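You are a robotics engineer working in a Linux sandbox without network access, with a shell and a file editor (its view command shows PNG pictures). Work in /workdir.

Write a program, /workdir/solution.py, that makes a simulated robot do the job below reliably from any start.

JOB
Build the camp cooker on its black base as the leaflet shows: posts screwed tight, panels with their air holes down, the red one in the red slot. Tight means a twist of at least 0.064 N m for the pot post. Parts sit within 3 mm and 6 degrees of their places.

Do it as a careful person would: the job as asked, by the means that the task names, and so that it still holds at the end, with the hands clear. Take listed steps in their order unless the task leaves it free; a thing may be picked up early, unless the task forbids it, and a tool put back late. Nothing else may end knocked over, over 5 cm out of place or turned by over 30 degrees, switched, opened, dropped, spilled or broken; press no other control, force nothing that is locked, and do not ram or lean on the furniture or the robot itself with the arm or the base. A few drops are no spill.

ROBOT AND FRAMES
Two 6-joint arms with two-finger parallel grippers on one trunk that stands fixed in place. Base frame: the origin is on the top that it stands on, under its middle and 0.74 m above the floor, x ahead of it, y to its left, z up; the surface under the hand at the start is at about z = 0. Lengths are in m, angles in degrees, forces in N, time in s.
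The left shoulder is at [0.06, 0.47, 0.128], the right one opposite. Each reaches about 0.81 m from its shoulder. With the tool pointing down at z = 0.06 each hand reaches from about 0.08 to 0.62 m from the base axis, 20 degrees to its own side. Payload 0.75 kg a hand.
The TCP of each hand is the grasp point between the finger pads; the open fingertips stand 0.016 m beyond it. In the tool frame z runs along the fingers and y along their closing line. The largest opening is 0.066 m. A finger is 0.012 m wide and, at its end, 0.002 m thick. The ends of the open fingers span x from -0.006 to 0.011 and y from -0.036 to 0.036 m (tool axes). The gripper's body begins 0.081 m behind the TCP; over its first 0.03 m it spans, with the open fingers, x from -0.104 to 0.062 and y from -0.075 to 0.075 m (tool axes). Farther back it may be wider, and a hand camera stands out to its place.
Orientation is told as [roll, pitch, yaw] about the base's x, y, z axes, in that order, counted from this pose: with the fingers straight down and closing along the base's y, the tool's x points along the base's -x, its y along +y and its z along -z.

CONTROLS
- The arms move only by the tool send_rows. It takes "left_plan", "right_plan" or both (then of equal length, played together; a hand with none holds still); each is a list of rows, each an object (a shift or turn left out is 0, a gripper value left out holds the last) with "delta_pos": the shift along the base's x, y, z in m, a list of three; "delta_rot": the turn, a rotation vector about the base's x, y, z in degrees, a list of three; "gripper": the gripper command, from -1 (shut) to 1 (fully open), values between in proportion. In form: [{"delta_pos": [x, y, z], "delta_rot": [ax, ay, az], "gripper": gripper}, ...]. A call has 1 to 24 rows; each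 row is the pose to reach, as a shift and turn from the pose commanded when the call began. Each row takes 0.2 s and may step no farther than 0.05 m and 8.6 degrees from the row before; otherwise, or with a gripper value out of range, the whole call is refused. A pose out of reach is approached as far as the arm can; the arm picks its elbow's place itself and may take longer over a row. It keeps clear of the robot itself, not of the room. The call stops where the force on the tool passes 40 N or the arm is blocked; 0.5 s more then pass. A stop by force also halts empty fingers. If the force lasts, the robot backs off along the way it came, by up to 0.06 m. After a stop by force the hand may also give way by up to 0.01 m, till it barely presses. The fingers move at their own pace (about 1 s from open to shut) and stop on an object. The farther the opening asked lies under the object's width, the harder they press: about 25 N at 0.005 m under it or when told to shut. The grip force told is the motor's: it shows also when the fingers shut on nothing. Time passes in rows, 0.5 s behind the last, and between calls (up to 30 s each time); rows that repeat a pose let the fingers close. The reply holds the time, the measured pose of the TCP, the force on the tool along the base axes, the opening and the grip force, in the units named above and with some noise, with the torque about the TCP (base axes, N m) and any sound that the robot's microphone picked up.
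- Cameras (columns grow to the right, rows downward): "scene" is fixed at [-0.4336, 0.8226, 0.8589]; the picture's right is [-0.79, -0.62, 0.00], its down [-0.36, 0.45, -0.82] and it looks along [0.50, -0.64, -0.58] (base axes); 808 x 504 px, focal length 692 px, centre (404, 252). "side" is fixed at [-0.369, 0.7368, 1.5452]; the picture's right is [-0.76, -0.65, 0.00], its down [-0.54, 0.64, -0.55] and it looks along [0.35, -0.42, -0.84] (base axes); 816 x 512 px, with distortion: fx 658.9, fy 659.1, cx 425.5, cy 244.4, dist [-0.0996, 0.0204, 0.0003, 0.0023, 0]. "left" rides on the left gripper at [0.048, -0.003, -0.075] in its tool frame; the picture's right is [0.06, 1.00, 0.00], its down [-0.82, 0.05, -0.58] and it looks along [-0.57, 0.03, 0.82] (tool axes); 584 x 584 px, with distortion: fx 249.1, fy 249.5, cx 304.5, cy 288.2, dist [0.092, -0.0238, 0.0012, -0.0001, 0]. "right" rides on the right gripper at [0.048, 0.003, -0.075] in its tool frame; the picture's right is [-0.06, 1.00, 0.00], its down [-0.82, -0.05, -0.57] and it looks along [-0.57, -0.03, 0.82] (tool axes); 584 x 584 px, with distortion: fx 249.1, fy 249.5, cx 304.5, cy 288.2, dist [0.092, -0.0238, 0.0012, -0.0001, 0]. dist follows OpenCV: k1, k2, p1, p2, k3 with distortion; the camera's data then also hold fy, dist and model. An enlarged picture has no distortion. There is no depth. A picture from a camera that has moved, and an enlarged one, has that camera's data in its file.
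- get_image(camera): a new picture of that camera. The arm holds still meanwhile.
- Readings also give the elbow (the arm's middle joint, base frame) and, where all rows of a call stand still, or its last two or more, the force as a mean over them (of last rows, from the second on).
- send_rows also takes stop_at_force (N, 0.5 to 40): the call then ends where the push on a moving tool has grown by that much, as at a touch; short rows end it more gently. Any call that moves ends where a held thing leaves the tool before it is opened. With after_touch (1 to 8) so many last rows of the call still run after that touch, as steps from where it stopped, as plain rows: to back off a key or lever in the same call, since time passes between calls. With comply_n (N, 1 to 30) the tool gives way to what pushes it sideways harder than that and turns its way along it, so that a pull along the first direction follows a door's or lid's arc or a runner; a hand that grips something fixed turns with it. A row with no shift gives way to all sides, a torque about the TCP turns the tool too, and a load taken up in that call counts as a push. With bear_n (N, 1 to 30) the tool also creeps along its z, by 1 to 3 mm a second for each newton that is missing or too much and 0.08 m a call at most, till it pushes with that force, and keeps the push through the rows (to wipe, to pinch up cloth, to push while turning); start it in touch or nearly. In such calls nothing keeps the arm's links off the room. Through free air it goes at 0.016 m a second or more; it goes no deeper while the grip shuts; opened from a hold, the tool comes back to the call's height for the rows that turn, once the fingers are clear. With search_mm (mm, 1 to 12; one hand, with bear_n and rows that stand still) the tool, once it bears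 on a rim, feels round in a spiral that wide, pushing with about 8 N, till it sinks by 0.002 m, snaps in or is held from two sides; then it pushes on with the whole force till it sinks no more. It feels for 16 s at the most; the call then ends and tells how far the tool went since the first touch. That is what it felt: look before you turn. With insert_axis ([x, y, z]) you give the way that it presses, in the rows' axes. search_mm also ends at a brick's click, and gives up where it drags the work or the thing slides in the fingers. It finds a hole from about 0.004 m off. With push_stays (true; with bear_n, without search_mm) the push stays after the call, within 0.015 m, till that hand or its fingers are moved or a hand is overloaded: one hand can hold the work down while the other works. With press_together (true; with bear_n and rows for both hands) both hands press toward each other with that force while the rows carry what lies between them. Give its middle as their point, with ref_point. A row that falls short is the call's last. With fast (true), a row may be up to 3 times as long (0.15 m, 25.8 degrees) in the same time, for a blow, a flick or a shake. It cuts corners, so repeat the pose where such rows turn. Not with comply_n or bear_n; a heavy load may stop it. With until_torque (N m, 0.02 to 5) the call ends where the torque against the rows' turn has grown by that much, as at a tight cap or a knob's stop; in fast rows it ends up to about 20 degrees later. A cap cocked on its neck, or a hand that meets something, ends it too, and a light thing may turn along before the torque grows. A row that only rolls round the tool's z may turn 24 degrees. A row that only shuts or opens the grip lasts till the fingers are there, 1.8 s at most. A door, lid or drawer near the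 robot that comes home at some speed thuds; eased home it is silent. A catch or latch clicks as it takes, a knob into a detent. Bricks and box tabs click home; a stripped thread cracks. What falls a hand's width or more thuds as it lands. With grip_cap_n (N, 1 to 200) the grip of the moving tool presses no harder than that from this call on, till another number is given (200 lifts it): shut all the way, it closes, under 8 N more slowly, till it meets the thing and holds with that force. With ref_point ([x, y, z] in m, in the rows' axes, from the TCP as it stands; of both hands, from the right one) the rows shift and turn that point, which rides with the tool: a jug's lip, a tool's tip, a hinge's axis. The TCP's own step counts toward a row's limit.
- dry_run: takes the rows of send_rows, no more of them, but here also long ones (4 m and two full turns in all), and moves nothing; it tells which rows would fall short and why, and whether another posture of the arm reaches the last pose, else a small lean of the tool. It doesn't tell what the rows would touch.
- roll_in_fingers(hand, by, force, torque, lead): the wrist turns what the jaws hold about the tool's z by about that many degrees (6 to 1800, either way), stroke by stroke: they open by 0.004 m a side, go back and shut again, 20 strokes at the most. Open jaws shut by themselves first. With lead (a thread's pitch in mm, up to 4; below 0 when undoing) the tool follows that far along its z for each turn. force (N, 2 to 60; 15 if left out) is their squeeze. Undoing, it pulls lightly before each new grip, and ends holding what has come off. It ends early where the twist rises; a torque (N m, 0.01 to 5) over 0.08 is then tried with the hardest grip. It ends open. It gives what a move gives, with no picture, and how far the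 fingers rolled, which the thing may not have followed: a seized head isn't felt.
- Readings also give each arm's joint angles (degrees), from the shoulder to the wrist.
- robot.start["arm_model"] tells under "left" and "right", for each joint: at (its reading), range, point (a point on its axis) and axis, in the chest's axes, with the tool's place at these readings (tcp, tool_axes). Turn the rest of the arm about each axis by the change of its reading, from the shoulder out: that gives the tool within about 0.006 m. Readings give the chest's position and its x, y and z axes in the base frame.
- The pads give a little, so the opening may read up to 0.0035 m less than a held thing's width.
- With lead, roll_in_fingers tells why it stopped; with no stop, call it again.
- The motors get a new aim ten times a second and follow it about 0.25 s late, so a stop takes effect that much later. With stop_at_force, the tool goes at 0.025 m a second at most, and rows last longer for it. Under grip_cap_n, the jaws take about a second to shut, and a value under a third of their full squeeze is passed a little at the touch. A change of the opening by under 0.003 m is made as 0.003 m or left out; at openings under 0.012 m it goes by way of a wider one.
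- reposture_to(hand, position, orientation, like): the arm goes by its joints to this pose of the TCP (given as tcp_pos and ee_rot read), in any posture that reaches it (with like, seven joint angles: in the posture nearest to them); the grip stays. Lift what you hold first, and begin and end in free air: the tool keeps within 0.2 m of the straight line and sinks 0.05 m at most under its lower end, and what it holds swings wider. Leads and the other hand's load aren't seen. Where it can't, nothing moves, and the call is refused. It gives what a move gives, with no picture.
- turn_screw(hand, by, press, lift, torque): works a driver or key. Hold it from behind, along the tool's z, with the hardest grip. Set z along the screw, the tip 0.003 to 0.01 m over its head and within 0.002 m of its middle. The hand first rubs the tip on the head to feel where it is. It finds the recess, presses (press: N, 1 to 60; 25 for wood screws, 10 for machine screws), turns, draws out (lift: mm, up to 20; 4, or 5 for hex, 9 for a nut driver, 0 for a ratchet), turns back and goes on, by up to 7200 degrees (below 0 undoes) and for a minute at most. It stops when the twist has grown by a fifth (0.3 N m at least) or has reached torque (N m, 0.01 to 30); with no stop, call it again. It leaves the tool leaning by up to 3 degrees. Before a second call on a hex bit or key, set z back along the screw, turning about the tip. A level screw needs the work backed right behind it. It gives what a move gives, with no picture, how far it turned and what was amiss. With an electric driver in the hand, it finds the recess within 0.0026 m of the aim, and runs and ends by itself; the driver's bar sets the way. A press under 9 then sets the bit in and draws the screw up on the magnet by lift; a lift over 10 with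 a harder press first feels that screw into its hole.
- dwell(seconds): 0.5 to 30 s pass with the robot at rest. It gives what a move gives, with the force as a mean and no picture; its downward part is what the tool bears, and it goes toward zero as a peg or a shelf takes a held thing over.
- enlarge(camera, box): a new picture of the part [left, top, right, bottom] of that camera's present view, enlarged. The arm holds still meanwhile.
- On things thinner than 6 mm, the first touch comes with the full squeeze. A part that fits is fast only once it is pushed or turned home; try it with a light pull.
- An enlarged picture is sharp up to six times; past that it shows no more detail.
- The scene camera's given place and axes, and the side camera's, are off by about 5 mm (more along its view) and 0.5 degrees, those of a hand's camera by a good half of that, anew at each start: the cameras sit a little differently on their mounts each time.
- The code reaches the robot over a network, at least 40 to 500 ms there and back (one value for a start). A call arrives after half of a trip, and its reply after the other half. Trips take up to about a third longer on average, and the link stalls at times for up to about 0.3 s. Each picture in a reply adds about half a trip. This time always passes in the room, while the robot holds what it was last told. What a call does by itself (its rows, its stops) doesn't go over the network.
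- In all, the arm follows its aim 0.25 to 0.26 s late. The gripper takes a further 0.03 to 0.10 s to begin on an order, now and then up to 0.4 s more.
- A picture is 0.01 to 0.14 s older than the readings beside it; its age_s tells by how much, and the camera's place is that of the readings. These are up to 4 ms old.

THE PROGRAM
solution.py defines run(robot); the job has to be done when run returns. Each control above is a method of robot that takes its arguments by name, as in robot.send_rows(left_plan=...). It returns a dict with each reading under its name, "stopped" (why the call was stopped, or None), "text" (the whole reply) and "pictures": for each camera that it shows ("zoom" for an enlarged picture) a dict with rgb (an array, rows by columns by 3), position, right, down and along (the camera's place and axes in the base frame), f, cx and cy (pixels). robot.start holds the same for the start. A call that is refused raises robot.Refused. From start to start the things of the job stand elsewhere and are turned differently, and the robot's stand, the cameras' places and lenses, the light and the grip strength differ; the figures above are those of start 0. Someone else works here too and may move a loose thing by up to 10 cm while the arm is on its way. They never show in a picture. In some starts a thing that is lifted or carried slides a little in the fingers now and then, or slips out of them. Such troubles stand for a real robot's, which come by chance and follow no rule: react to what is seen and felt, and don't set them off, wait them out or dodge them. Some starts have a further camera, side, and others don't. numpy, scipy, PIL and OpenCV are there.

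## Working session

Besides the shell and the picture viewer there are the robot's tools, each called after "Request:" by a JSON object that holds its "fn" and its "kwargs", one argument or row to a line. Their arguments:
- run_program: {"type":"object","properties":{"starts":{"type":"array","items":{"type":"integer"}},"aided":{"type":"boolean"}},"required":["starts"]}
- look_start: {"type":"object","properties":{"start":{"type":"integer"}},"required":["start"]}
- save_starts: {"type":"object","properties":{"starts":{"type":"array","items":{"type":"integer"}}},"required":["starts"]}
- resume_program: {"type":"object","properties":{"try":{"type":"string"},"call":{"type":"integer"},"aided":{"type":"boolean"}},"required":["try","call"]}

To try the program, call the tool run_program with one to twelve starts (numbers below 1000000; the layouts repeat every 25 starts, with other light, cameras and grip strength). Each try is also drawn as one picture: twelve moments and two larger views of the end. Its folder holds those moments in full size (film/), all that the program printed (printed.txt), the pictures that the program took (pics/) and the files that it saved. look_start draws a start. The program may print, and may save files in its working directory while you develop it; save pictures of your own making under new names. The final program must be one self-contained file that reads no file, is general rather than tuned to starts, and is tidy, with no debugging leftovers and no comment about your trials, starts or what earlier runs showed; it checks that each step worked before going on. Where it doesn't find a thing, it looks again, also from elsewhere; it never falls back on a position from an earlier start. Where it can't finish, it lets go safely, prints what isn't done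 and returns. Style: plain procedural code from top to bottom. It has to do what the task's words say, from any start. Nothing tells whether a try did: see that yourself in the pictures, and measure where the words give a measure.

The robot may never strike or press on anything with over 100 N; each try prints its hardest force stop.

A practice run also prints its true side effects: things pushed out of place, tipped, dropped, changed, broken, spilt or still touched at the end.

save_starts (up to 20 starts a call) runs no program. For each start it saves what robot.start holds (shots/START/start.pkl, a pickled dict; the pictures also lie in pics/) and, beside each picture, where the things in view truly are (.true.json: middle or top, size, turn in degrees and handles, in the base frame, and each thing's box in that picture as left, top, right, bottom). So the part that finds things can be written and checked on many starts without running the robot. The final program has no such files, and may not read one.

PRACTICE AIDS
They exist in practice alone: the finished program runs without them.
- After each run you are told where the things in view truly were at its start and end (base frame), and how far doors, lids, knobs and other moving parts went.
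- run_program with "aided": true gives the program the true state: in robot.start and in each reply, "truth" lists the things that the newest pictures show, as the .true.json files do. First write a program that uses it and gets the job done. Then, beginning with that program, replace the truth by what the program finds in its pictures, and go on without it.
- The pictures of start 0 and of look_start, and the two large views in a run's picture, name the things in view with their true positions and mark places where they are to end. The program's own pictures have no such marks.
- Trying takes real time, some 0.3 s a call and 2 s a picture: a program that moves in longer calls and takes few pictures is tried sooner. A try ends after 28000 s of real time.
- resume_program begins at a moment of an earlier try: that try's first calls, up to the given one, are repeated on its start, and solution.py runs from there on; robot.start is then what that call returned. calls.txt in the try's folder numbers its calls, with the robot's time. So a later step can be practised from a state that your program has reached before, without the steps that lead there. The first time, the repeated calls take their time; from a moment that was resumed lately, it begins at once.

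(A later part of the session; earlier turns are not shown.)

```bash
cd /workdir && cat src/30_see.py src/parts.py
```

```text
# ---------------------------------------------------------------- shapes
# An edge sample is a row: point (3), direction (3), and which side is brighter (+1, -1, or 0 for either).


def line(start, end, count, bright=0):
    start, end = np.array(start, float), np.array(end, float)
    points = start + (end - start) * ((np.arange(count) + 0.5) / count)[:, None]
    return np.c_[points, np.tile(unit(end - start), (count, 1)), np.full(count, bright)]


def circle(radius, z, count, centre=(0, 0), bright=0):
    a = 2 * np.pi * (np.arange(count) + 0.5) / count
    return np.c_[centre[0] + radius * np.cos(a), centre[1] + radius * np.sin(a), np.full(count, z),
                 -np.sin(a), np.cos(a), np.zeros(count), np.full(count, bright)]


def moved(pose, edges):
    return np.c_[apply(pose, edges[:, :3]), edges[:, 3:6] @ pose[:3, :3].T, edges[:, 6]]


def flanks(low, high, eye, count):
    """The two outline lines of a cone, given by (radius, z) at its ends, as seen from the eye."""
    radius_at_eye = low[0] + (high[0] - low[0]) * (eye[2] - low[1]) / (high[1] - low[1])
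    cosine = radius_at_eye / (np.hypot(eye[0], eye[1]) + 1e-9)
    if abs(cosine) >= 0.97:
        return np.zeros((0, 7))
    angles = bearing(eye) + np.array([1, -1]) * np.arccos(cosine)
    return np.concatenate([line(*[(r * np.cos(a), r * np.sin(a), z) for r, z in (low, high)], count) for a in angles])


def behind_hull(planes, points, eye):
    """Which points a convex solid hides from the eye."""
    height, rate = points @ planes[:, :3].T + planes[:, 3], (eye - points) @ planes[:, :3].T
    crossing = -height / np.where(np.abs(rate) < 1e-12, 1e-12, rate)
    enters = np.where(rate < 0, crossing, 0).max(1)
    leaves = np.where(rate >= 0, crossing, 1).min(1)
    return np.maximum(enters, 0.004) < leaves


def behind_lathe(profile, points, eye):
    """Which points a surface of revolution, given as (radius, z) corners, hides from the eye."""
    ray = eye - points
    hidden = np.zeros(len(points), bool)
    for (r0, z0), (r1, z1) in zip(profile[:-1], profile[1:]):
        if abs(z1 - z0) < 1e-9:
            t = (z0 - points[:, 2]) / (ray[:, 2] + 1e-12)
            radius = norm(points[:, :2] + t[:, None] * ray[:, :2], axis=1)
            hidden |= (t > 0.004) & (t < 1) & (radius > min(r0, r1)) & (radius < max(r0, r1))
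            continue
        slope = (r1 - r0) / (z1 - z0)
        radius, growth = r0 + slope * (points[:, 2] - z0), slope * ray[:, 2]
        a = (ray[:, :2] ** 2).sum(1) - growth ** 2 + 1e-15
        b = (points[:, :2] * ray[:, :2]).sum(1) - radius * growth
        square = b * b - a * ((points[:, :2] ** 2).sum(1) - radius ** 2)
        for side in (1, -1):
            t = (-b + side * np.sqrt(np.abs(square))) / a
            z = points[:, 2] + t * ray[:, 2]
            hidden |= (square > 1e-13) & (t > 0.004) & (t < 1) & (z > min(z0, z1)) & (z < max(z0, z1))
    return hidden


def shape(name, edges, profile=(), cones=(), hulls=(), handle=()):
    """A thing's marked edges, the cones and the round handle whose outlines show, and the solids that hide what lies behind."""
    edges, handle = np.concatenate(edges), np.reshape(handle, (-1, 3)) * MM
    return SimpleNamespace(name=name, edges=edges, handle=handle, points=np.r_[edges[:, :3], handle],
                           profile=np.array(profile) * MM, cones=np.array(cones) * MM,
                           hulls=[np.unique(ConvexHull(hull).equations.round(7), axis=0) for hull in hulls])


def hidden_by(thing, pose, points, eye):
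    points, eye = apply(inv(pose), points), apply(inv(pose), eye)
    hidden = behind_lathe(thing.profile, points, eye)
    for planes in thing.hulls:
        hidden |= behind_hull(planes, points, eye)
    return hidden


def own_edges(thing, eye):
    """The edge samples of a thing that show from an eye given in the thing's frame."""
    outline = [flanks(low, high, eye, max(3, int((high[1] - low[1]) / 0.003))) for low, high in thing.cones]
    for a, b in zip(thing.handle, thing.handle[1:]):
        aside = HANDLE_RADIUS * unit(np.cross(b - a, eye - a))
        outline += [line(a + aside, b + aside, 4), line(a - aside, b - aside, 4)]
    edges = np.concatenate([thing.edges] + outline)
    return edges[~hidden_by(thing, np.eye(4), edges[:, :3], eye)]


def finger_shape(side):
    """One finger, its pad at y = 0."""
    def at(*corners):
        return np.array(corners) * [MM, side * MM, MM]
    edges = [line(*at((7.5, 0.22, 16.63), (-1.0, 0.18, 16.59)), 10, -side),
             line(*at((8.29, 3.12, 16), (17.0, 21.3, -26.7)), 15, side),
             line(*at((-1.54, 0.18, 16.59), (-25.16, 6.82, -47.8)), 18, -side)]
    wedge = at((10.5, 0.6, 17.2), (-2.2, 0.6, 17.2), (10.5, 4, 17.2), (-2.2, 4, 17.2),
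               (26, 5.5, -45), (-29, 6, -55), (22, 30, -42), (-29, 30, -55))
    root = at((29, 5.5, -45), (29, 38, -45), (36, 6, -56), (36, 38, -56), (-29, 6, -50), (-29, 38, -50),
              (25, 6, -80), (25, 60, -80), (-29, 6, -80), (-29, 60, -80))
    return shape("finger", edges, hulls=[wedge, root])


def base_shape():
    """The base, its red slot toward -x: the bright tops of the slots, the pan's seat and the studs."""
    edges = [circle(0.03400, 0.0149, 48, bright=-1), circle(0.03685, 0.0149, 48, bright=1)]
    for k in range(6):
        slot = [line((x, -0.037, 0.022), (x, 0.037, 0.022), 14, bright)
                for x, bright in ((0.07234, -1), (0.07463, 1), (0.08139, -1), (0.08362, 1))]
        if k != 3:
            slot += [line((0.074, side * y, 0.022), (0.083, side * y, 0.022), 3, side * bright)
                     for y, bright in ((0.04057, 1), (0.04186, -1)) for side in (1, -1)]
        edges.append(moved(spin(k * 60 * DEG), np.concatenate(slot)))
    edges += [circle(0.002, 0.019, 8, spin(k * 120 * DEG)[:2, 0] * STUD_RADIUS, 1) for k in range(3)]
    return shape("base", edges)


HANDLE_RADIUS = 0.0028
STUD_RADIUS = 0.047
SLOT_RADIUS = 0.078
PLATE = 0.010
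FINGERS = {side: finger_shape(side) for side in (1, -1)}
BASE = base_shape()

#PARTS

# ---------------------------------------------------------------- seeing


def pixels(view, points):
    """Picture coordinates of points given in the camera's frame."""
    depth = np.maximum(points[..., 2], 1e-3)
    x, y = points[..., 0] / depth, points[..., 1] / depth
    if view.dist is not None:
        k1, k2, p1, p2, k3 = view.dist
        r = np.minimum(x * x + y * y, 3.0)
        grow = 1 + r * (k1 + r * (k2 + r * k3))
        x, y = x * grow + 2 * p1 * x * y + p2 * (r + 2 * x * x), y * grow + p1 * (r + 2 * y * y) + 2 * p2 * x * y
    return np.stack([view.fx * x + view.cx, view.fy * y + view.cy], -1)


def in_picture(view, spots, margin=4):
    return np.all((spots > margin) & (spots < np.array(view.image.shape[1::-1]) - 1 - margin), axis=-1)


def sample(image, spots, border=cv2.BORDER_CONSTANT):
    spots = np.clip(spots, -9999, 9999).astype(np.float32)
    return cv2.remap(image, spots[..., 0], spots[..., 1], cv2.INTER_LINEAR, borderMode=border)


def redness(view, points):
    colour = np.median(sample(view.image, pixels(view, apply(inv(view.camera), points))[None])[0], 0)
    return (colour[0] - colour[1]) / (colour[0] + 20)


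def tool_in_picture(arm, picture):
    """The tool's reading at the time of a picture. The camera's place has offsets of its own, which are learnt on the way."""
    tool = reported_camera(picture) @ inv(arm.mount)
    slopes = np.c_[np.eye(3), tool[:3, :3]]
    arm.squares += slopes.T @ slopes
    arm.products += slopes.T @ gap(tool, reported_tool(cell.reading, arm.hand)).reshape(2, 3).T
    move, swing = (slopes @ np.linalg.solve(arm.squares, arm.products)).T
    return frame(turn(swing) @ tool[:3, :3], tool[:3, 3] + move)


def make_view(arm, picture):
    exact = solve_joints(arm, tool_in_picture(arm, picture), arm.joints, nominal=True)
    arm.joints = arm.joints if exact is None else exact
    view = SimpleNamespace(
        arm=arm, joints=arm.joints.copy(), opening=arm.opening, slopes={},
        image=cv2.GaussianBlur(picture["rgb"].astype(np.float32), (0, 0), 0.7), dist=picture.get("dist"),
        fx=picture["f"], fy=picture.get("fy", picture["f"]), cx=picture["cx"] - 0.5, cy=picture["cy"] - 0.5)
    place_view(view)
    return view


def place_view(view):
    view.tool = true_tool(view.arm, view.joints)
    view.camera = view.tool @ true_mount(view.arm)


def look(arm, points=None, margin=12):
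    """A picture from the hand's camera, enlarged round the points if they are given."""
    if points is not None:
        points = apply(inv(true_tool(arm) @ true_mount(arm)), points)
        spots = pixels(arm.lens, points)
        size = arm.lens.image.shape[0]
        low, high = np.clip(spots.min(0) - margin, 0, size), np.clip(spots.max(0) + margin, 0, size)
        half = max((high - low).max() / 2, size / 11, arm.lens.fx * 0.048 / norm(points.mean(0)))
        if half < 0.45 * size:
            centre = np.clip((low + high) / 2, half, size - half)
            box = np.r_[centre - half, centre + half].tolist()
            return make_view(arm, cell.robot.enlarge(camera=arm.hand, box=box)["pictures"]["zoom"])
    return make_view(arm, cell.robot.get_image(camera=arm.hand)["pictures"][arm.hand])


def in_the_way(view, points, thing, pose):
    """Which world points on a thing at this pose are hidden by the fingers or by the other parts."""
    others = [(FINGERS[side], view.tool @ shift(y=side * view.opening / 2)) for side in (1, -1)]
    for part in cell.parts:
        place = pose_of(part)
        if place is not None and (part.thing is not thing or norm(place[:3, 3] - pose[:3, 3]) > 0.025):
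            others.append((part.thing, place))
    hidden = np.zeros(len(points), bool)
    for other, place in others:
        hidden |= hidden_by(other, place, points, view.camera[:3, 3])
    return hidden


def pose_of(part):
    """A part's pose in the world, whether it lies loose, is held or sits on the base; None if it is not known."""
    if part.pose is None or part.carrier is None:
        return part.pose
    return (cell.base if part.carrier == "base" else true_tool(getattr(cell, part.carrier))) @ part.pose


def floor_under(point):
    return MAT + PLATE * (norm((point - cell.base[:3, 3])[:2]) < 0.095)


def showing(view, thing, pose):
    """The edge samples of a thing at this pose that the view should show."""
    edges = own_edges(thing, apply(inv(pose), view.camera[:3, 3]))
    points = apply(pose, edges[:, :3])
    seen = in_picture(view, pixels(view, apply(inv(view.camera), points)))
    if thing.name != "finger":
        seen &= ~in_the_way(view, points, thing, pose)
    if thing.name.endswith("panel") and tilt_of(pose) < 30 * DEG:
        seen &= points[:, 2] > floor_under(pose[:3, 3]) + 0.013
    return edges[seen]


def edge_spots(view, poses, edges):
    """Places and normals in the picture of edge samples, for one pose or a stack of poses."""
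    to_camera = inv(view.camera) @ poses
    axes = np.swapaxes(to_camera[..., :3, :3], -1, -2)
    points = edges[:, :3] @ axes + to_camera[..., None, :3, 3]
    spots = pixels(view, points)
    along = unit(pixels(view, points + 1e-4 * edges[:, 3:6] @ axes) - spots)
    return spots, np.stack([along[..., 1], -along[..., 0]], -1)


def nearest_edges(view, spots, normals, bright, reach):
    """How far along each normal the picture has an edge; NaN where it has none."""
    steps = np.arange(-reach - 1, reach + 1.01, 0.5)
    across = spots[:, None] + steps[:, None] * normals[:, None]
    along = (normals[:, ::-1] * [-1.5, 1.5])[:, None]
    profile = sum(sample(view.image, across + k * along, cv2.BORDER_REPLICATE) for k in (-1, 0, 1)) / 3
    change, steps = profile[:, 2:] - profile[:, :-2], steps[1:-1]
    strength = np.sqrt((change ** 2).mean(2)) * (bright[:, None] * change.mean(2) >= 0)
    before, here, after = strength[:, :-2], strength[:, 1:-1], strength[:, 2:]
    merit = ((here >= after) & (here > before) & (here > 2.5)) * np.sqrt(here) * np.exp(-1.4 * (steps[1:-1] / reach) ** 2)
    best = np.arange(len(spots)), merit.argmax(1)
    refined = 0.25 * (before[best] - after[best]) / np.minimum(before[best] - 2 * here[best] + after[best], -1e-6)
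    return np.where(merit[best] > 0, steps[1:-1][best[1]] + refined, np.nan)


def fit_pose(views, thing, pose, doubt, reaches=(8, 5, 3, 2), prior=None, pivot=np.eye(4)):
    """Draws a thing's edges onto those in the views. doubt is the spread round the prior, in the pivot's axes."""
    anchor, back = (pose if prior is None else prior) @ pivot, inv(pivot)
    x, information = untwist(inv(anchor) @ pose @ pivot), np.diag(doubt ** -2.0)
    misses, expected = np.zeros(0), 0
    for reach in reaches:
        pose, matches, expected = anchor @ twist(x) @ back, [], 0
        for view in views:
            edges = showing(view, thing, pose)
            expected += len(edges)
            if len(edges):
                spots, normals = edge_spots(view, pose, edges)
                offsets = nearest_edges(view, spots, normals, edges[:, 6], reach)
                found = np.isfinite(offsets)
                matches.append((view, edges[found, :3], (spots + offsets[:, None] * normals)[found], normals[found]))
        if sum(len(match[1]) for match in matches) < 6:
            return SimpleNamespace(pose=pose, share=0.0, count=0, covariance=np.diag(doubt ** 2))

        def errors(y):
            trial = anchor @ twist(y) @ back
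            return np.concatenate([((pixels(view, apply(inv(view.camera) @ trial, points)) - goals) * normals).sum(1)
                                   for view, points, goals, normals in matches])
        misses, slopes = jacobian(errors, x)
        step = np.zeros(6)
        for scale in np.geomspace(reach, max(0.5, reach / 6), 6):
            weights = 1 / (1 + ((misses + slopes @ step) / scale) ** 2) ** 2
            information = slopes.T @ (slopes * weights[:, None]) + np.diag(doubt ** -2.0)
            step = -np.linalg.solve(information, slopes.T @ (weights * misses) + x / doubt ** 2)
        x, misses = x + step, misses + slopes @ step
    count = int((np.abs(misses) < 0.6 * reaches[-1]).sum())
    return SimpleNamespace(pose=anchor @ twist(x) @ back, share=count / expected, count=count, covariance=inv(information))


def slope_map(view, blur):
    """Per pixel, the colour slope of the channel that changes most, levelled off toward length one."""
    if blur not in view.slopes:
        image = cv2.GaussianBlur(view.image, (0, 0), blur)
        dx, dy = cv2.Sobel(image, cv2.CV_32F, 1, 0) * blur / 8, cv2.Sobel(image, cv2.CV_32F, 0, 1) * blur / 8
        channel = (dx * dx + dy * dy).argmax(2)[..., None]
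        slope = np.dstack([np.take_along_axis(d, channel, 2) for d in (dx, dy)])
        view.slopes[blur] = slope / (norm(slope, axis=2, keepdims=True) + 5)
    return view.slopes[blur]


def agreement(view, poses, edges, blur):
    """For each of a stack of poses, how well the picture's slopes cross the edges (0 to 1)."""
    spots, normals = edge_spots(view, poses, edges)
    slopes = sample(slope_map(view, blur), spots)
    crossing = (slopes * normals).sum(-1)
    either = np.abs(crossing) - np.abs((slopes * normals[..., ::-1] * [1, -1]).sum(-1))
    return np.where(edges[:, 6] == 0, either, crossing * edges[:, 6]).mean(-1)


def search_pose(views, thing, pose, span, blur=1.5, tries=2000, pivot=np.eye(4)):
    """The pose within the span, in the pivot's axes, whose edges agree best with the views."""
    shown = [(view, showing(view, thing, pose)) for view in views]
    shown = [(view, moved(inv(pivot), edges[::len(edges) // 130 + 1])) for view, edges in shown if len(edges)]
    trials = np.r_[np.zeros((1, 6)), dice.uniform(-1, 1, (tries, 6)) * span]
    for scatter in (0.2, 0.12, 0.07, 0.04, 0.02, 0.0):
        poses = np.tile(np.eye(4), (len(trials), 1, 1))
        poses[:, :3, :3], poses[:, :3, 3] = Rotation.from_rotvec(trials[:, 3:]).as_matrix(), trials[:, :3]
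        merit = sum((len(edges) * agreement(view, pose @ pivot @ poses, edges, blur) for view, edges in shown),
                    np.zeros(len(trials)))
        best = trials[np.argsort(-merit, kind="stable")[:15]]
        trials = np.r_[best, np.repeat(best, 30, 0) + dice.normal(size=(450, 6)) * span * scatter]
    return pose @ pivot @ twist(best[0]) @ inv(pivot)



def lathe(name, circles, profile, cones, handle=()):
    """A round part from its marked circles (radius, z, samples), its cross-section and the cones that show an outline, in mm."""
    edges = [circle(r * MM, z * MM, count) for r, z, count in circles]
    return shape(name, edges, profile, cones, handle=handle)


def ring_shape():
    edges, tabs = [circle(0.056, 0.0038, 60), circle(0.028, 0.0038, 40)], []
    for k in range(3):
        edges.append(circle(0.0037, 0.0038, 14, spin(k * 120 * DEG)[:2, 0] * STUD_RADIUS))
        tab = [line((x, -0.01, 0.022), (x, 0.01, 0.022), 6) for x in (0.0505, 0.0531)]
        tab += [line((x, y, 0.005), (x, y, 0.021), 4) for x in (0.0505, 0.0531) for y in (-0.01, 0.01)]
        place = spin((60 + k * 120) * DEG)
        edges.append(moved(place, np.concatenate(tab)))
        tabs.append(apply(place, [(x, y, z) for x in (0.0506, 0.053) for y in (-0.0099, 0.0099) for z in (0, 0.0219)]))
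    return shape("ring", edges, [(28.1, 3.7), (55.9, 3.7)], hulls=tabs)


def panel_shape(name, height):
    """A panel in its xz plane. Seen edge-on it is placed by the short edges across its corners, so these weigh much."""
    outline = np.array([(-38, 0, 0), (-38, 0, height - 5), (-33, 0, height), (33, 0, height), (38, 0, height - 5), (38, 0, 0)]) * MM
    half = np.array([0, MM, 0])
    edges = [line(a + side * half, b + side * half, count)
             for a, b, count in zip(outline, outline[1:], (8, 2, 14, 2, 8)) for side in (1, -1)]
    edges += [line(corner - 0.6 * half, corner + 0.6 * half, 8) for corner in outline]
    core = (outline - [0, 0, height * MM / 2]) * 0.997 + [0, 0, height * MM / 2]
    return shape(name, edges, hulls=[np.r_[core - 0.9 * half, core + 0.9 * half]])


POST = lathe("post", [(7.45, 0, 19), (7.45, 11, 19), (7.27, 70, 19), (1.8, 83, 13)],
             [(0, 0), (7.35, 0), (7.35, 69.5), (7.17, 69.9), (2.9, 69.9), (2.9, 80), (1.7, 82.9), (0, 82.9)],
             [((7.45, 0), (7.45, 69.5)), ((3, 70), (3, 80))])
PAN = lathe("pan", [(33.6, 2.4, 45), (33.6, 16, 45), (32.3, 16, 44), (32.3, 2.4, 44)],
            [(0, 2.3), (33.5, 2.3), (33.5, 15.9), (32.4, 15.9), (32.4, 2.3)], [((33.6, 2.4), (33.6, 16))])
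STOVE = lathe("stove", [(29.2, 5.5, 41), (29.2, 25.3, 41), (23.5, 43.8, 35), (19.1, 39, 31)],
              [(0, 0), (25, 0), (29.1, 5.5), (29.1, 25.3), (28, 31), (22, 41), (22.5, 43.5), (21.9, 43.5), (19.4, 38.9), (0, 38.9)],
              [((29.2, 5.5), (29.2, 25.3))])
COVER = lathe("cover", [(18.5, 1.9, 30), (6, 1.9, 18), (5.35, 17, 17)],
              [(0, 0), (18.4, 0), (18.4, 1.8), (5.9, 1.8), (5.9, 16), (0, 16)], [((6, 1.9), (6, 16))])
RING = ring_shape()
TALL_PANEL = panel_shape("tall panel", 85)
RED_PANEL = panel_shape("red panel", 45)
POT = lathe("pot", [(40.9, 2, 52), (41, 70, 53), (39.74, 70, 51)],
            [(0, 1.9), (40.8, 1.9), (40.9, 69.9), (39.84, 69.9), (39.84, 1.9)], [((40.9, 2), (41, 70))],
            [(-43, 0, 59), (-55.5, 0, 59), (-62.7, 0, 56.8), (-65.8, 0, 51.5), (-65.8, 0, 28.5), (-62.7, 0, 23.2),
             (-55.5, 0, 21), (-43, 0, 21)])
LID = lathe("lid", [(42.9, 10, 100), (7.6, 13.5, 18), (8.75, 29.8, 20)],
            [(0, 0), (38, 0), (38, 8), (42.8, 8), (42.8, 9.9), (7.5, 13.4), (8.65, 29.7), (0, 29.7)], [((7.6, 13.5), (8.75, 29.8))])
```

```bash
cd /workdir && cat src/50_plan.py src/55_find.py
```

```text
# ---------------------------------------------------------------- grips


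def pinch(point, heading=0.0, lean=0.0):
    """The tool's pose that has the middle of its pads on the point (millimetres, degrees)."""
    return hand_pose(np.array(point) * MM, heading * DEG, lean * DEG) @ shift(*-PAD)


def handling(thing, turns, grips, footprint, width, clear, entry, slack=4.0, leeway=2.5, squeeze=200):
    """How a kind of part is handled; lengths are in millimetres.

    turns: in how many turns about its axis it looks the same. grips: (tool pose, cost) in its frame.
    footprint: upright bars (end, end, radius, top) that enclose it. width, clear: the opening that holds it and the one
    that passes round it. entry: how far above its seat it first meets it. slack: how far beside its seat it may be let go.
    leeway: how far beside its seat it may stay.
    """
    vars(thing).update(turns=turns, grips=grips, width=width * MM, clear=clear * MM, entry=entry * MM, slack=slack * MM,
                       leeway=leeway * MM, squeeze=squeeze, top=footprint[0][3] * MM,
                       height=max(bar[3] for bar in footprint) * MM,
                       footprint=[(np.r_[a, top] * MM, np.r_[b, top] * MM, r * MM) for a, b, r, top in footprint])


def disc(radius, top):
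    return (0, 0), (0, 0), radius, top


def leaning(z, leans, offsets=(0,)):
    return [(pinch((x, 0, z), 0, lean), 0.06 * abs(lean) + 0.1 * abs(x)) for lean in leans for x in offsets]


def wall_grips(radius, z, azimuths, leans):
    return [(spin(azimuth * DEG) @ pinch((radius, 0, z), heading, lean), 0.08 * abs(lean))
            for azimuth in azimuths for heading in (90, -90) for lean in leans]


def facing_handle(grips):
    """Makes a grip on the pot the dearer the farther it has the camera from the handle, by which the pot's turn is seen."""
    return [(grip, cost + 40 * norm((apply(grip, CAMERA) - POT.handle[1])[:2])) for grip, cost in grips]


TABS = [(*apply(spin(k * DEG), [(52, -9, 0), (52, 9, 0)])[:, :2], 1.5, 22) for k in (60, 180, 300)]
POT_BARS = [disc(41, 70), ((-41, 0), (-66, 0), 3, 62)]
handling(POST, 24, leaning(56, (0, 10, 16, 22, 30)), [disc(7.5, 70), disc(3, 83)], width=14.5, clear=36, entry=5.5)
handling(PAN, 72, wall_grips(33, 11.5, [0], (-5, 0, 5)), [disc(34, 16)], width=1.3, clear=18, entry=4.5, slack=2.2)
handling(STOVE, 24, leaning(23, (-18, -12, 0, 12, 18)), [disc(29.5, 44)], width=58, clear=66, entry=14, slack=1.4,
         leeway=1.5, squeeze=12)
handling(COVER, 24, leaning(11, (0, 10, 20)), [disc(18.5, 2), disc(6, 17)], width=12, clear=26, entry=5, slack=1.8, leeway=2.1)
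handling(RING, 3, wall_grips(51.8, 13.5, [60], (-12, 0, 12)), [disc(56, 4)] + TABS, width=2.6, clear=18, entry=13.5)
handling(TALL_PANEL, 2, leaning(77, (0, 10, 20, 30)), [((-37, 0), (37, 0), 1.2, 85)], width=2, clear=22, entry=12)
handling(RED_PANEL, 2, leaning(40, (0, 10, 20, 30), (0, -10, -20)), [((-37, 0), (37, 0), 1.2, 45)], width=2, clear=18, entry=8)
handling(POT, 1, facing_handle(wall_grips(40.3, 58, range(-120, 121, 30), (-12, 0, 12))), POT_BARS, width=1.5, clear=20,
         entry=19, slack=1.2, leeway=1.5)
handling(LID, 24, leaning(23, (-25, 0, 15, 20, 25, 35)), [disc(43, 12), disc(9, 30)], width=17, clear=36, entry=8, slack=1.6, leeway=1.9)
POT_BY_HANDLE = SimpleNamespace(**vars(POT))
handling(POT_BY_HANDLE, 1, leaning(55, (10, 20, 30), [-60]), POT_BARS, width=5.6, clear=24, entry=0)
BASE.footprint = [(np.array([0, 0, 0.011]), np.array([0, 0, 0.011]), 0.1)] + [
    (*apply(spin(k * 60 * DEG), [(SLOT_RADIUS, -0.037, 0.022), (SLOT_RADIUS, 0.037, 0.022)]), 0.006) for k in range(6)]


def hand_points(opening):
    """Points all over the fingers, the gripper's body and its camera, in the tool's frame."""
    levels = np.array([(16.6, -1.5, 9, 2), (0, -7, 12, 8), (-20, -15, 17, 19), (-40, -23, 22, 27), (-48, -26, 30, 28),
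                       (-60, -29, 33, 29)]) * MM
    points = []
    for z in np.linspace(levels[-1, 0], levels[0, 0], 14):
        low, high, thick = (np.interp(-z, -levels[:, 0], levels[:, k]) for k in (1, 2, 3))
        points += [(x, side * (opening / 2 + y), z) for x in np.linspace(low, high, 7) for y in np.linspace(0, thick, 4)
                   for side in (1, -1)]
    camera = [CAMERA + (x, y, 0.003) for x in (-0.015, 0, 0.015) for y in (-0.018, 0, 0.018)]
    return np.r_[points, BODY, camera]


def obstacles(but=None):
    """The upright bars that enclose the known parts, the held one and this one left out."""
    placed = [(part.thing, pose_of(part)) for part in cell.parts
              if part is not but and part.pose is not None and part.carrier in (None, "base")]
    placed.append((BASE, cell.base))
    return [(apply(pose, a), apply(pose, b), r) for thing, pose in placed for a, b, r in thing.footprint]


def clearances(points, bars):
    """How near the points come to the robot's trunk and to each bar."""
    rooms = [norm(points[:, :2], axis=1).min() - TRUNK]
    for a, b, radius in bars:
        along, offsets = (b - a)[:2], points[:, :2] - a[:2]
        offsets = offsets - np.clip(offsets @ along / (along @ along + 1e-12), 0, 1)[:, None] * along
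        rooms.append(np.maximum(np.hypot(*offsets.T) - radius, points[:, 2] - max(a[2], b[2])).min())
    return np.array(rooms)


def awkwardness(arm, tool, points, bars):
    """A cost of working at this pose: a stretched or folded arm, little room, a grip that has just failed, a far-turned wrist."""
    wrist = apply(tool, [0, 0, -0.2]) + [0, 0, 0.035] - arm.shoulder
    stretch = max(0.0, norm(wrist) - 0.572) / 0.01 + max(0.0, 0.24 - norm(wrist), 0.14 - shoulder_room(arm, tool)) / 0.02
    if stretch > 3.5:
        return np.inf
    crowding = np.exp(np.minimum(-clearances(apply(tool, points), bars) / 0.004, 4)).sum()
    repeats = sum(np.exp(-norm(gap(tool, snag) / spread(30, 35)) ** 2) for snag in cell.snags)
    return stretch ** 2 + 12 * crowding + 4 * repeats + abs(wrap(bearing(-tool[:3, 0]) - bearing(wrist))) / np.pi


def best_turn(arm, thing, pose, grip, points, bars):
    """Among the turns in which the thing looks the same, the pose that suits the grip best, and its cost."""
    bars = [bar for bar in bars if norm((bar[0] - pose[:3, 3])[:2]) < 0.16 + bar[2]]
    poses = [pose @ spin(2 * np.pi * k / thing.turns) for k in range(thing.turns)]
    costs = [awkwardness(arm, option @ grip, points, bars) for option in poses]
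    for k in np.argsort(costs)[:12]:
        if costs[k] < np.inf and all(posture(arm, shift(z=z) @ poses[k] @ grip) is not None for z in (0, 0.035)):
            return poses[k], costs[k]
    return pose, np.inf


def mat_behind(part):
    """Where a part lies on the bare top, the raised mat may begin right behind it."""
    x, y, z = pose_of(part)[:3, 3]
    middle = np.array([x + 0.6 * part.thing.footprint[0][2] + 1.0, y, MAT])
    return [(middle, middle, 1.0)] if z < MAT / 2 else []


def plan_move(part, seat):
    """The arm and grip that take the part from where it is to the seat (base frame), or None."""
    thing, bars, plans = part.thing, obstacles(but=part), []
    taking, leaving = hand_points(thing.clear), hand_points(min(thing.width + 0.008, WIDEST))
    for arm in cell.arms:
        for grip, cost in thing.grips:
            start, first = best_turn(arm, thing, pose_of(part), grip, taking, bars + mat_behind(part))
            if first < np.inf:
                end, second = best_turn(arm, thing, cell.base @ seat, grip, leaving, bars)
                plans.append(SimpleNamespace(arm=arm, grip=grip, start=start, seat=inv(cell.base) @ end, cost=cost + first + second))
    return min((plan for plan in plans if plan.cost < np.inf), key=lambda plan: plan.cost, default=None)


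def plan_wedge(part, seat):
    """The arm and the grip, by the fingertips and a little askew, for the top of a panel that stands in its slot."""
    bars, points, plans = obstacles(but=part), hand_points(part.thing.clear), []
    for lean, bank, x in itertools.product(range(-30, 31, 10), range(-16, 17, 8), (0, -20)):
        grip = hand_pose((x * MM, 0, part.thing.top - 0.002), 6 * DEG, lean * DEG, bank * DEG) @ shift(*-PAD)
        for arm in cell.arms:
            pose, cost = best_turn(arm, part.thing, cell.base @ seat, grip, points, bars)
            cost += 0.06 * abs(lean) + 0.4 * abs(bank) + 0.1 * abs(x)
            plans.append(SimpleNamespace(arm=arm, grip=grip, start=pose, seat=inv(cell.base) @ pose, cost=cost))
    if min(plan.cost for plan in plans) == np.inf:
        raise Trouble("no hand can reach the %s in its slot" % part.thing.name)
    return min(plans, key=lambda plan: plan.cost)


def aloft(arm, tool):
    """The pose raised till the hand and what it holds pass over everything."""
    points = [apply(part.pose, part.thing.points * [1, 1, 0]) for part in cell.parts if part.carrier == arm.hand]
    points = apply(tool, np.concatenate(points + [[(0, 0, TIP)]]))
    lowest = points[points[:, 2].argmin()]
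    tops = [max(a[2], b[2]) for a, b, _ in obstacles()] if cell.base is not None else []
    rise = max(0.0, max(tops + [MAT + TALL_PANEL.height]) + 0.02 - lowest[2])
    raised = shift(z=rise) @ tool
    return raised if posture(arm, raised) is not None else within_reach(arm, raised, lowest + [0, 0, rise], elbow=22)


def carry(arm, goal):
    """Goes up, across and down to the goal."""
    here = true_tool(arm)
    if norm(gap(here, goal)[:2]) < 0.015 and norm(gap(here, goal)[3:]) < 20 * DEG:
        return travel(arm, goal)
    stops = [stop for stop, end in ((aloft(arm, here), here), (aloft(arm, goal), goal)) if stop[2, 3] > end[2, 3] + 0.003]
    travel(arm, *stops, goal)


def park(arm):
    side = np.sign(arm.shoulder[1])
    carry(arm, hand_pose((0.30, 0.36 * side, 0.22), -side * 30 * DEG))


def take_turn(arm):
    """Gets the other arm out of this one's way."""
    for other in cell.arms:
        if other is not arm and true_tool(other)[1, 3] * np.sign(other.shoulder[1]) < 0.3:
            park(other)


# ---------------------------------------------------------------- finding the parts

BENCH = (0.08, 0.5), (-0.47, 0.52)
RACK_PITCH = 0.045


def panel_sketch(panel, bright, half):
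    """A panel from afar: its top edge shines as a broad stripe."""
    edges = [line((-0.033, side * half, panel.top), (0.033, side * half, panel.top), 20, -side * bright) for side in (1, -1)]
    edges += [line((x, 0, 0.014), (x, 0, panel.top - 0.005), 10) for x in (-0.038, 0.038)]
    return shape(panel.name, edges)


SKETCHES = {"tall panel": panel_sketch(TALL_PANEL, 1, 0.003), "red panel": panel_sketch(RED_PANEL, 0, 0.002)}


def nearest_views(views, point, count):
    """The views that have the point in their picture, the nearest first."""
    views = [view for view in views if in_picture(view, pixels(view, apply(inv(view.camera), point)), -30)]
    return sorted(views, key=lambda view: norm(view.camera[:3, 3] - point))[:count]


def scan(views, thing, centre, reach):
    """Upright poses within reach of the centre at which the views show edges like the thing's, the best first."""
    sketch, side, found = SKETCHES.get(thing.name, thing), 0.048, []
    grid = np.array([(x, y, 0) for x in np.arange(0, side, 0.004) for y in np.arange(0, side, 0.004)])
    for corner in [(x, y, MAT) for x in np.arange(*BENCH[0], side) for y in np.arange(*BENCH[1], side)]:
        middle = corner + grid.mean(0)
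        near = nearest_views(views, middle, 4) if norm((middle - centre)[:2]) < reach else []
        for yaw in np.arange(0, 180, 10) * DEG if thing.turns == 2 else [0.0]:
            poses, merit = np.tile(spin(yaw), (len(grid), 1, 1)), np.zeros(len(grid))
            poses[:, :3, 3] = corner + grid
            for view in near:
                edges = own_edges(sketch, apply(spin(-yaw), view.camera[:3, 3] - middle))
                merit += np.maximum(agreement(view, poses, edges[::len(edges) // 40 + 1], 1.6), 0) ** 2
            found += [(merit[k], poses[k]) for k in np.argsort(-merit)[:4] if merit[k] > 0]
    return [pose for _, pose in sorted(found, key=lambda entry: -entry[0])]


def likeness(views, thing, pose):
    """How well the views bear the pose out, from 0 to 1."""
    if thing.turns == 2:
        top_edge = apply(pose, line((-0.03, 0, thing.top - 0.002), (0.03, 0, thing.top - 0.002), 15)[:, :3])
        if (max(redness(view, top_edge) for view in views) > 0.4) != (thing is RED_PANEL):
            return 0.0
    shown = [(view, showing(view, thing, pose)) for view in views]
    total = sum(len(edges) * agreement(view, pose[None], edges, 0.8)[0] for view, edges in shown if len(edges))
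    return total / (sum(len(edges) for _, edges in shown) + 15)


def examine(views, thing, pose, racked=False):
    """Works a rough pose out fully. Gives its likeness, which counts more for a panel in line with the others, and the pose."""
    views, pivot = nearest_views(views, pose[:3, 3], 3), shift(z=thing.top)
    if not views:
        return 0.0, pose
    if thing.turns == 2:
        span = spread(2, 11, 3, 7, 1, 1.5) if racked else spread(18, 5, 3, 7, 2, 7)
    else:
        span = spread(7, 7, 9, *[7 if thing.top > 0.04 else 16] * 2, 0)
    pose = search_pose(views, thing, pose, span, 1.3, 3000, pivot)
    if thing.turns in (1, 3):
        turned = [pose @ spin(yaw) for yaw in np.arange(0, 360 / thing.turns, 3) * DEG]
        pose = max(turned, key=lambda option: likeness(views, thing, option))
    pose = fit_pose(views, thing, pose, loose_doubt(thing), (3, 2, 2), pivot=pivot).pose
    merit = likeness(views, thing, pose) * (1.5 if racked else 1)
    if apply(pose, thing.points)[:, 2].min() < -0.007 or (thing.turns == 2 and tilt_of(pose) > 13 * DEG):
        merit /= 2
    return merit, upright_under(apply(pose, [0, 0, thing.top]), pose) if thing.turns == 2 else pose


def upright_under(point, pose):
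    return shift(point[0], point[1], MAT) @ spin(bearing(pose[:3, 0]))


def loose_doubt(thing):
    return spread(4, 4, 3, 4, 4, 4 if thing.turns < 6 else 0.01)


def is_free(thing, pose):
    """Whether a thing at this pose would stand clear of the base and of the parts already known."""
    a, b, radius = thing.footprint[0]
    return clearances(apply(pose, np.linspace(a, b, 5)) * [1, 1, 0], obstacles()).min() > max(radius - 0.012, 0.008)


def beside_panels():
    """Where a panel would stand in the racks next to those of the loose panels that are known."""
    loose = [part.pose for part in cell.parts if part.thing.turns == 2 and part.pose is not None and part.carrier is None]
    return [pose @ shift(y=side * RACK_PITCH) for pose in loose for side in (1, -1)]


def find(views, thing, last=None):
    """Gives poses to the missing parts of one kind, as far as the views show them; with a last pose, only round that."""
    missing = [part for part in cell.parts if part.thing is thing and part.pose is None]
    if not missing:
        return
    centre, reach = (np.zeros(3), 1.0) if last is None else (last[:3, 3], 0.17)
    rough, examined = scan(views, thing, centre, reach), {}
    for part in missing:
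        chosen = []
        for pose in rough:
            if len(chosen) < 6 and all(norm((pose - other)[:2, 3]) > 0.025 for other in chosen) and is_free(thing, pose):
                chosen.append(pose)
        racks = beside_panels() + ([] if last is None else [upright_under(centre, last)])
        racks = [pose for pose in racks if thing.turns == 2 and norm((pose[:3, 3] - centre)[:2]) < reach]
        for k, pose in enumerate(racks + chosen):
            if pose.tobytes() not in examined and is_free(thing, pose):
                examined[pose.tobytes()] = examine(views, thing, pose, k < len(racks))
        merit, pose = max((entry for entry in examined.values() if is_free(thing, entry[1])),
                          key=lambda entry: entry[0], default=(0, None))
        if merit < {"post": 0.3, "tall panel": 0.3, "red panel": 0.18}.get(thing.name, 0.38):
            return
        part.pose, part.carrier = pose, None


def look_down(arm, spot, swing=0.0):
    """A wide picture of the mat round the spot."""
    target = np.r_[spot[:2], MAT]
    carry(arm, within_reach(arm, viewpoint(target, bearing(target - arm.shoulder) + swing, 0.32, -10 * DEG), target))
    return look(arm)


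def survey(arm, swing=0.0):
    """Pictures of this arm's half of the mat."""
    side = np.sign(arm.shoulder[1])
    take_turn(arm)
    set_opening(arm, WIDEST)
    return [look_down(arm, (x, y * side), swing) for x, y in ((0.2, 0.08), (0.36, 0.15), (0.36, 0.34), (0.19, 0.34))]


def look_for(part, last=None):
    """Looks for a part round the place where it was last, then all over the mat from new sides."""
    part.pose, part.carrier = None, None
    if last is not None:
        spot = last[:3, 3]
        arm = min(cell.arms, key=lambda arm: norm(arm.shoulder - spot))
        take_turn(arm)
        set_opening(arm, WIDEST)
        find([look_down(arm, spot, swing * DEG) for swing in (-40, 0, 40)], part.thing, last)
    for swing in (25, -25):
        if part.pose is None:
            find([view for arm in cell.arms for view in survey(arm, swing * DEG)], part.thing)
    if part.pose is None:
        raise Trouble("the %s was not found" % part.thing.name)
```

```bash
cd /workdir && cat tmp/plane.py; cat dev/off.py; cat dev/trace.py; cat dev/x3.py; cat dev/wrap.py; ls runs | tail -30
```

```text
import sys,glob,os; sys.path.insert(0,'/workdir/dev')
from off import *
A=[]
for p in sorted(glob.glob('/workdir/runs/03[479]*/log.pkl')):
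    run=p.split('/')[-2]; d=loadrun(run); rows={}
    for f in d['fits']:
        if f['thing'].endswith('panel') and len(f['views'])==1 and f['views'][0]['opening']<0.004 and f['prior'] is None:
            v=f['views'][0]; P=inv(v['tool'])@f['pose']; n=P[:3,1]*np.sign(P[1,1])
            y=((P[:3,3]-PAD)@n); foot=P[1,3]
            rows.setdefault(v['hand'],[]).append((y*1e3,n[2]/DEG,n[0]/DEG,foot*1e3,f['share'],f['thing'][0]=='t'))
    for h,r in rows.items():
        r=np.array(r); A.append(r); t=r[r[:,5]>0]
        if h=='left': print(run,h,len(t),'med',np.median(t[:,:5],0),'sd',t[:,:4].std(0),'max|foot|',abs(t[:,3]).max().round(1))
    RUNS.clear()
A=np.concatenate(A)
for k in (1,0): print(k,np.percentile(A[A[:,5]==k][:,:4],[0.5,5,50,95,99.5],axis=0))
import pickle,sys,numpy as np,cv2
sys.path.insert(0,'/workdir/dev'); sys.path.insert(0,'/workdir/tmp')
import core
from core import *
from mont import mont
np.set_printoptions(precision=2,suppress=True,linewidth=220)
S6=np.array([1e3,1e3,1e3,57.296,57.296,57.296])
cell.parts=[]
RUNS={}
def loadrun(run):
    if run not in RUNS: RUNS[run]=pickle.load(open(f'/workdir/runs/{run}/log.pkl','rb'))
    return RUNS[run]
def loadview(run,d):
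    rgb=cv2.imread(f'/workdir/runs/{run}/v{d["id"]:03d}.png')[:,:,::-1].copy()
    v=SimpleNamespace(**d); v.rgb=rgb; v.image=cv2.GaussianBlur(rgb.astype(np.float32),(0,0),0.7); v.slopes={}
    v.arm=SimpleNamespace(hand=d['hand'],held=None); cell.base=RUNS[run]['views'][d['id']]['base'] if RUNS[run]['views'][d['id']]['base'] is not None else shift(.335,0,MAT)
    cell.parts=[SimpleNamespace(thing=THING(n),pose=p,carrier=None) for n,p in d.get('parts',[])]
    return v
def THING(n): return [t for t in vars(core).values() if isinstance(t,SimpleNamespace) and getattr(t,'name',0)==n][0]
def dots(img,uv,col=(0,255,0),r=20):
    for u in uv:
        if np.all(np.abs(u)<3000): cv2.circle(img,(int(u[0]*16),int(u[1]*16)),r,col,-1,cv2.LINE_AA,4)
    return img
def overlay(v,thing,pose,img=None,col=(0,255,0)):
    img=v.rgb[:,:,::-1].copy() if img is None else img; E=showing(v,thing,pose)
    return dots(img,edge_spots(v,pose,E)[0],col) if len(E) else img
def sheet(ims,cols,scale,out='/workdir/tmp/m.png'):
    ims=[cv2.resize(i,None,fx=scale,fy=scale,interpolation=cv2.INTER_AREA) for i in ims]
    while len(ims)%cols: ims.append(ims[0]*0)
    cv2.imwrite(out,np.vstack([np.hstack(ims[i:i+cols]) for i in range(0,len(ims),cols)]))
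# ---- whole-job tracing
import builtins
TR=open('trace.txt','w')
def print(*a,**k):
    k.pop('file',None); builtins.print(*a,**k,file=TR,flush=True)
def say(*a): print(*a); builtins.print(*a)
def now(): return f'c{cell.robot.n} t{cell.reading["clock"]:.0f}'
def F(x): return '['+' '.join(f'{v:.1f}' for v in x)+']'
def err(arm,goal,p): return (gap(true_tool(arm)@shift(*p),goal@shift(*p))*S6)
def _wrap(name,after=None,before=None):
    f=globals()[name]
    def g(*a,**k):
        if before: before(*a,**k)
        r=f(*a,**k)
        if after: after(r,*a,**k)
        return r
    globals()[name]=g
def _moved(tag):
    def h(r,arm,goal,*a,**k):
        p=a[0] if tag=='settle' and a else PAD
        print(f'   {tag:6s} {now()} off',F(-err(arm,goal,p)),'z %.1f'%(true_tool(arm)[2,3]*1e3),'F',F(arm.force))
    return h
_wrap('creep',_moved('creep')); _wrap('settle',_moved('settle'))
_wrap('set_opening',lambda r,arm,w,**k: print(f'   grip   {now()} {w*1e3:.0f} -> {arm.opening*1e3:.1f} {cell.reading[arm.hand+"_finger_force"]}N'))
_wrap('roll_to',lambda r,arm,part,roll,*a,**k: print(f'   roll   {now()} to {roll/DEG:.0f} at {arm.joints[5]*arm.clockwise/DEG:.0f} off',F(-err(arm,screwing_grip(arm,part,arm.joints[5]*arm.clockwise),PAD)),f'open {arm.opening*1e3:.1f} F',F(arm.force),'Mz',cell.reading[arm.hand+'_moment'][2]))
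_wrap('take',before=lambda plan,part: print(f' take {part.thing.name} {now()} {plan.arm.hand} cost {plan.cost:.1f} at',F(plan.start[:3,3]*1e3),'grip',F(apply(plan.grip,PAD)*1e3),f'lean {180-tilt_of(plan.grip)/DEG:.0f}'))
_wrap('slide',before=lambda plan,part: say(f' slide {part.thing.name} {now()} {plan.arm.hand} cost {plan.cost:.1f} lean {180-tilt_of(plan.grip)/DEG:.0f}'))
_wrap('put',before=lambda plan,part: print(f' put {now()}',F(plan.seat[:3,3]*1e3)))
_wrap('release',before=lambda plan,part: print(f' release {now()}'))
_wrap('look_for',before=lambda part,last=None: say(f' look_for {part.thing.name} {now()}',None if last is None else F(last[:3,3]*1e3)),after=lambda r,part,last=None: say('   found',F(part.pose[:3,3]*1e3),f'tilt {tilt_of(part.pose)/DEG:.0f}'))
_wrap('off_seat',lambda r,thing,pose,seat: print(f'   off_seat beside {r[0]*1e3:.1f} above {r[1]*1e3:.1f} tilt {tilt_of(pose)/DEG:.1f}'))
_wrap('is_seated',lambda r,arm,part,seat: (print(f' seated {r} {now()}'),rel(part.thing,seat)))
_wrap('examine',lambda r,views,thing,pose,racked=False: print(f'   examine {thing.name} {racked} {r[0]:.2f}',F(r[1][:3,3]*1e3)))
NAMES={'pot post':POST,'priming pan':PAN,'red can stove':STOVE,'copper filler cover':COVER,'pot ring':RING,'tall windscreen panel':TALL_PANEL,'low windscreen panel':RED_PANEL,'blue brew pot':POT,'blue brew lid':LID}
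def rel(name,seat):
    b=[t for t in cell.robot.truth or [] if t['name']=='cooker base']
    if not b: return
    B=shift(*b[0]['centre'][:2],MAT)@spin((b[0]['yaw']+90)*DEG); T=[t for t in cell.robot.truth if getattr(NAMES.get(t['name']),'name',0)==name.name]
    if T:
        t=min(T,key=lambda t:norm(apply(inv(B),t['centre'])[:2]-seat[:2,3])); print('   TRUTH',name.name,F((apply(inv(B),t['centre'])-seat[:3,3]-[0,0,t['size'][2]/2])*1e3),'yaw',t['yaw'],'tilt',t['tilt'],'base',b[0]['centre'],b[0]['yaw'],'panels',[x['tilt'] for x in cell.robot.truth if 'panel' in x['name'] and x['foot_top_z'][0]>0.015])

_wrap('plan_wedge',lambda r,part,seat: print(f' plan_wedge {now()} {r.arm.hand} cost {r.cost:.1f} pad',F(apply(r.grip,PAD)*1e3),'axis',F(np.degrees(np.arcsin(r.grip[:2,2]))),'room',F(np.sort(clearances(apply(cell.base@r.seat@r.grip,hand_points(part.thing.clear)),obstacles(part)))[:2]*1e3)))
_wrap('stands_firm',lambda r,part,seat,w: print(f'   firm {r} {now()} lean %.1f yaw %.2f'%(apply(inv(seat)@part.pose,[0,0,part.thing.top])[1]*1e3,wrap(bearing(part.pose[:3,0])-bearing(seat[:3,0]),np.pi)/DEG)))
_wrap('recover',before=lambda plan,part: say(f' RECOVER {part.thing.name} {now()} {__import__("sys").exc_info()[1]!r} open {plan.arm.opening*1e3:.1f}'))
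ALL=list(STEPS); _attempt=attempt; _run=run
def attempt(name,action,*a):
    print('==',name,now())
    def act(*a):
        try: action(*a)
        except Exception as e: say('FAILED',name,now(),repr(e)); traceback.print_exc(file=TR); raise
    ok=_attempt(name,act,*a); k=[s[0] for s in ALL].index(name)+1 if name in [s[0] for s in ALL] else 0
    if ok and k==3 and any(p.pose is None for p in cell.parts): say('missing',[p.thing.name for p in cell.parts if p.pose is None])
    if ok and k>=3: checkpoint('%02d'%k,step=k)
    if ok and k==len(ALL): say('finished',now())
    return ok
def body(robot):
    if CK:
        m=restore(robot); k=m['step'] if 'step' in m else min(m['k']+3,len(ALL)-1); STEPS[:]=ALL[k:]; globals()['start_up']=lambda robot: None
    _run(robot)
def run(robot): dev_run(robot,body)
# ======== development wrapper
import pickle, time, os, traceback
np.set_printoptions(precision=2,suppress=True,linewidth=220)
S6=np.array([1e3,1e3,1e3,57.296,57.296,57.296])
LOG=[]; TRUTH={}; NFIT=[0]; DEV=SimpleNamespace(draw=True,save=True,nview=0)
class Proxy:
    def __init__(s,r): s._r=r; s.start=r.start; s.Refused=r.Refused; s.n=0; s.truth=r.start.get('truth')
    def __getattr__(s,name):
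        def f(**k):
            r=getattr(s._r,name)(**k); s.n+=1
            if r.get('truth') is not None: s.truth=r['truth']
            LOG.append(dict(n=s.n,name=name,args=k,r={a:b for a,b in r.items() if a!='pictures'}))
            ex=[t for t in r['text'].split('\n') if t.split(':')[0] not in r and 'times;' not in t and t!='taken']
            if ex or r['stopped']: print(f'   [{s.n} {name}]',r['stopped'],ex)
            return r
        return f
def truth(name,near=None):
    T=[t for t in cell.robot.truth or [] if name in t['name']]
    if near is not None: T=sorted(T,key=lambda t:norm(np.array(t['centre'])-near))[:1]
    return [(t['centre'],t['yaw'],t['tilt']) for t in T]
T0={}
def to_world(p):
    b=T0['cooker base'][0]; return apply(cell.base@inv(shift(b['centre'][0],b['centre'][1],MAT)@spin((b['yaw']+90)*DEG)),p)
def calib_report(arm):
    u=arm.unknowns; print(arm.hand,'base',untwist(cell.base)*S6,'stand',u[:6]*S6,'zero',u[6:12]/DEG,'sag',u[12:18]/DEG,'mount',u[18:]*S6)
    R=np.array([untwist(inv(s.base)@inv(true_tool(arm,s.joints)@true_mount(arm))@cell.base)*S6 for s in arm.sightings])
    print('   n',len(R),'res rms',np.sqrt((R**2).mean(0)),'max',abs(R).max(0))
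def packview(v): return dict(hand=v.arm.hand,joints=v.joints,opening=v.opening,dist=v.dist,fx=v.fx,fy=v.fy,cx=v.cx,cy=v.cy,tool=v.tool,camera=v.camera,id=v.id,parts=[(p.thing.name,pose_of(p)) for p in cell.parts])
VIEWS={}; FITS=[]
_mv=make_view
def make_view(arm,picture):
    v=_mv(arm,picture); DEV.nview+=1; v.id=DEV.nview; v.rgb=picture['rgb']; v.call=cell.robot.n; VIEWS[v.id]=dict(packview(v),call=v.call,truth=cell.robot.truth,base=cell.base)
    if DEV.save: cv2.imwrite(f'v{v.id:03d}.png',picture['rgb'][:,:,::-1])
    return v
def overlay(v,thing,pose,img=None,col=(0,255,0)):
    img=v.rgb[:,:,::-1].copy() if img is None else img; E=showing(v,thing,pose)
    if len(E):
        for u in edge_spots(v,pose,E)[0]: cv2.circle(img,(int(u[0]*16),int(u[1]*16)),18,col,-1,cv2.LINE_AA,4)
    return img
_fp=fit_pose
def fit_pose(views,thing,pose,doubt,reaches=(8,5,3,2),prior=None,pivot=np.eye(4)):
    f=_fp(views,thing,pose,doubt,reaches,prior,pivot); NFIT[0]+=1
    FITS.append(dict(n=NFIT[0],views=[packview(v) for v in views],pivot=pivot,thing=thing.name,pose0=pose,prior=prior,doubt=doubt,pose=f.pose,share=f.share,count=f.count))
    if DEV.draw: print(f'      fit{NFIT[0]} c{cell.robot.n} v{[v.id for v in views]} {thing.name} share {f.share:.2f} n {f.count} at',f.pose[:3,3]*1e3,f'tilt {tilt_of(f.pose)/DEG:.1f} d',gap(pose if prior is None else prior,f.pose)*S6)
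    return f
def dev_run(robot,body):
    t0=time.time(); c0=time.process_time()
    for t in robot.start.get('truth') or []: T0.setdefault(t['name'],[]).append(t)
    try: body(Proxy(robot))
    except Exception: traceback.print_exc(file=__import__('sys').stdout)
    print('real',round(time.time()-t0),'cpu',round(time.process_time()-c0))
    pickle.dump(dict(log=LOG,views=VIEWS,fits=FITS,extra=getattr(DEV,'extra',None),start={a:b for a,b in robot.start.items() if a!='pictures'}),open('log.pkl','wb'))
def checkpoint(name,**more):
    keep={k:v for k,v in vars(cell).items() if k not in('robot','reading','views')}
    for a in cell.arms: a.lens.rgb=None; a.lens.slopes={}; a.lens.image=np.zeros(a.lens.image.shape[:2]+(0,),np.float32)
    class P(pickle.Pickler):
        def persistent_id(s,o):
            if isinstance(o,SimpleNamespace) and hasattr(o,'edges') and hasattr(o,'hulls'): return o.name
    with open(f'ck_{name}.pkl','wb') as f: P(f).dump(dict(cell=keep,n=cell.robot.n,T0=T0,more=more,nview=DEV.nview))
    print(f'## checkpoint {name} at call {cell.robot.n} clock {cell.reading["clock"]}')
def restore(robot):
    import base64,io,zlib
    class U(pickle.Unpickler):
        def persistent_load(s,n): return [t for t in globals().values() if isinstance(t,SimpleNamespace) and hasattr(t,'hulls') and t.name==n][0]
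    d=U(io.BytesIO(zlib.decompress(base64.b64decode(CK)))).load()
    vars(cell).update(d['cell']); cell.robot=robot; robot.n=d['n']; T0.clear(); T0.update(d['T0']); DEV.nview=d['nview']; cell.snags=[]; old=[a.joints.copy() for a in cell.arms]; take_reading(robot.start)
    for a,q in zip(cell.arms,old):
        if abs(a.joints-q).max()>0.5*DEG: a.lead=a.lead*0; a.bias=a.bias*0; a.aim=aim_for(a,a.joints)
    return d['more']
def state(arm,tag=''):
    T=true_tool(arm); print(f'  {tag} c{cell.robot.n} t{cell.reading["clock"]} {arm.hand} at',T[:3,3]*1e3,'open',round(arm.opening*1e3,1),'grip',cell.reading[arm.hand+'_finger_force'],'F',arm.force,'M',cell.reading[arm.hand+'_moment'])
034_start149
034_start152
034_start158
035_start149
036_start149
037_start200
037_start201
037_start203
037_start204
037_start205
037_start206
037_start209
037_start213
037_start215
037_start216
037_start220
037_start224
038_start209
039_start201
039_start202
039_start205
039_start207
039_start208
039_start210
039_start211
039_start212
039_start214
039_start215
039_start217
039_start220
```

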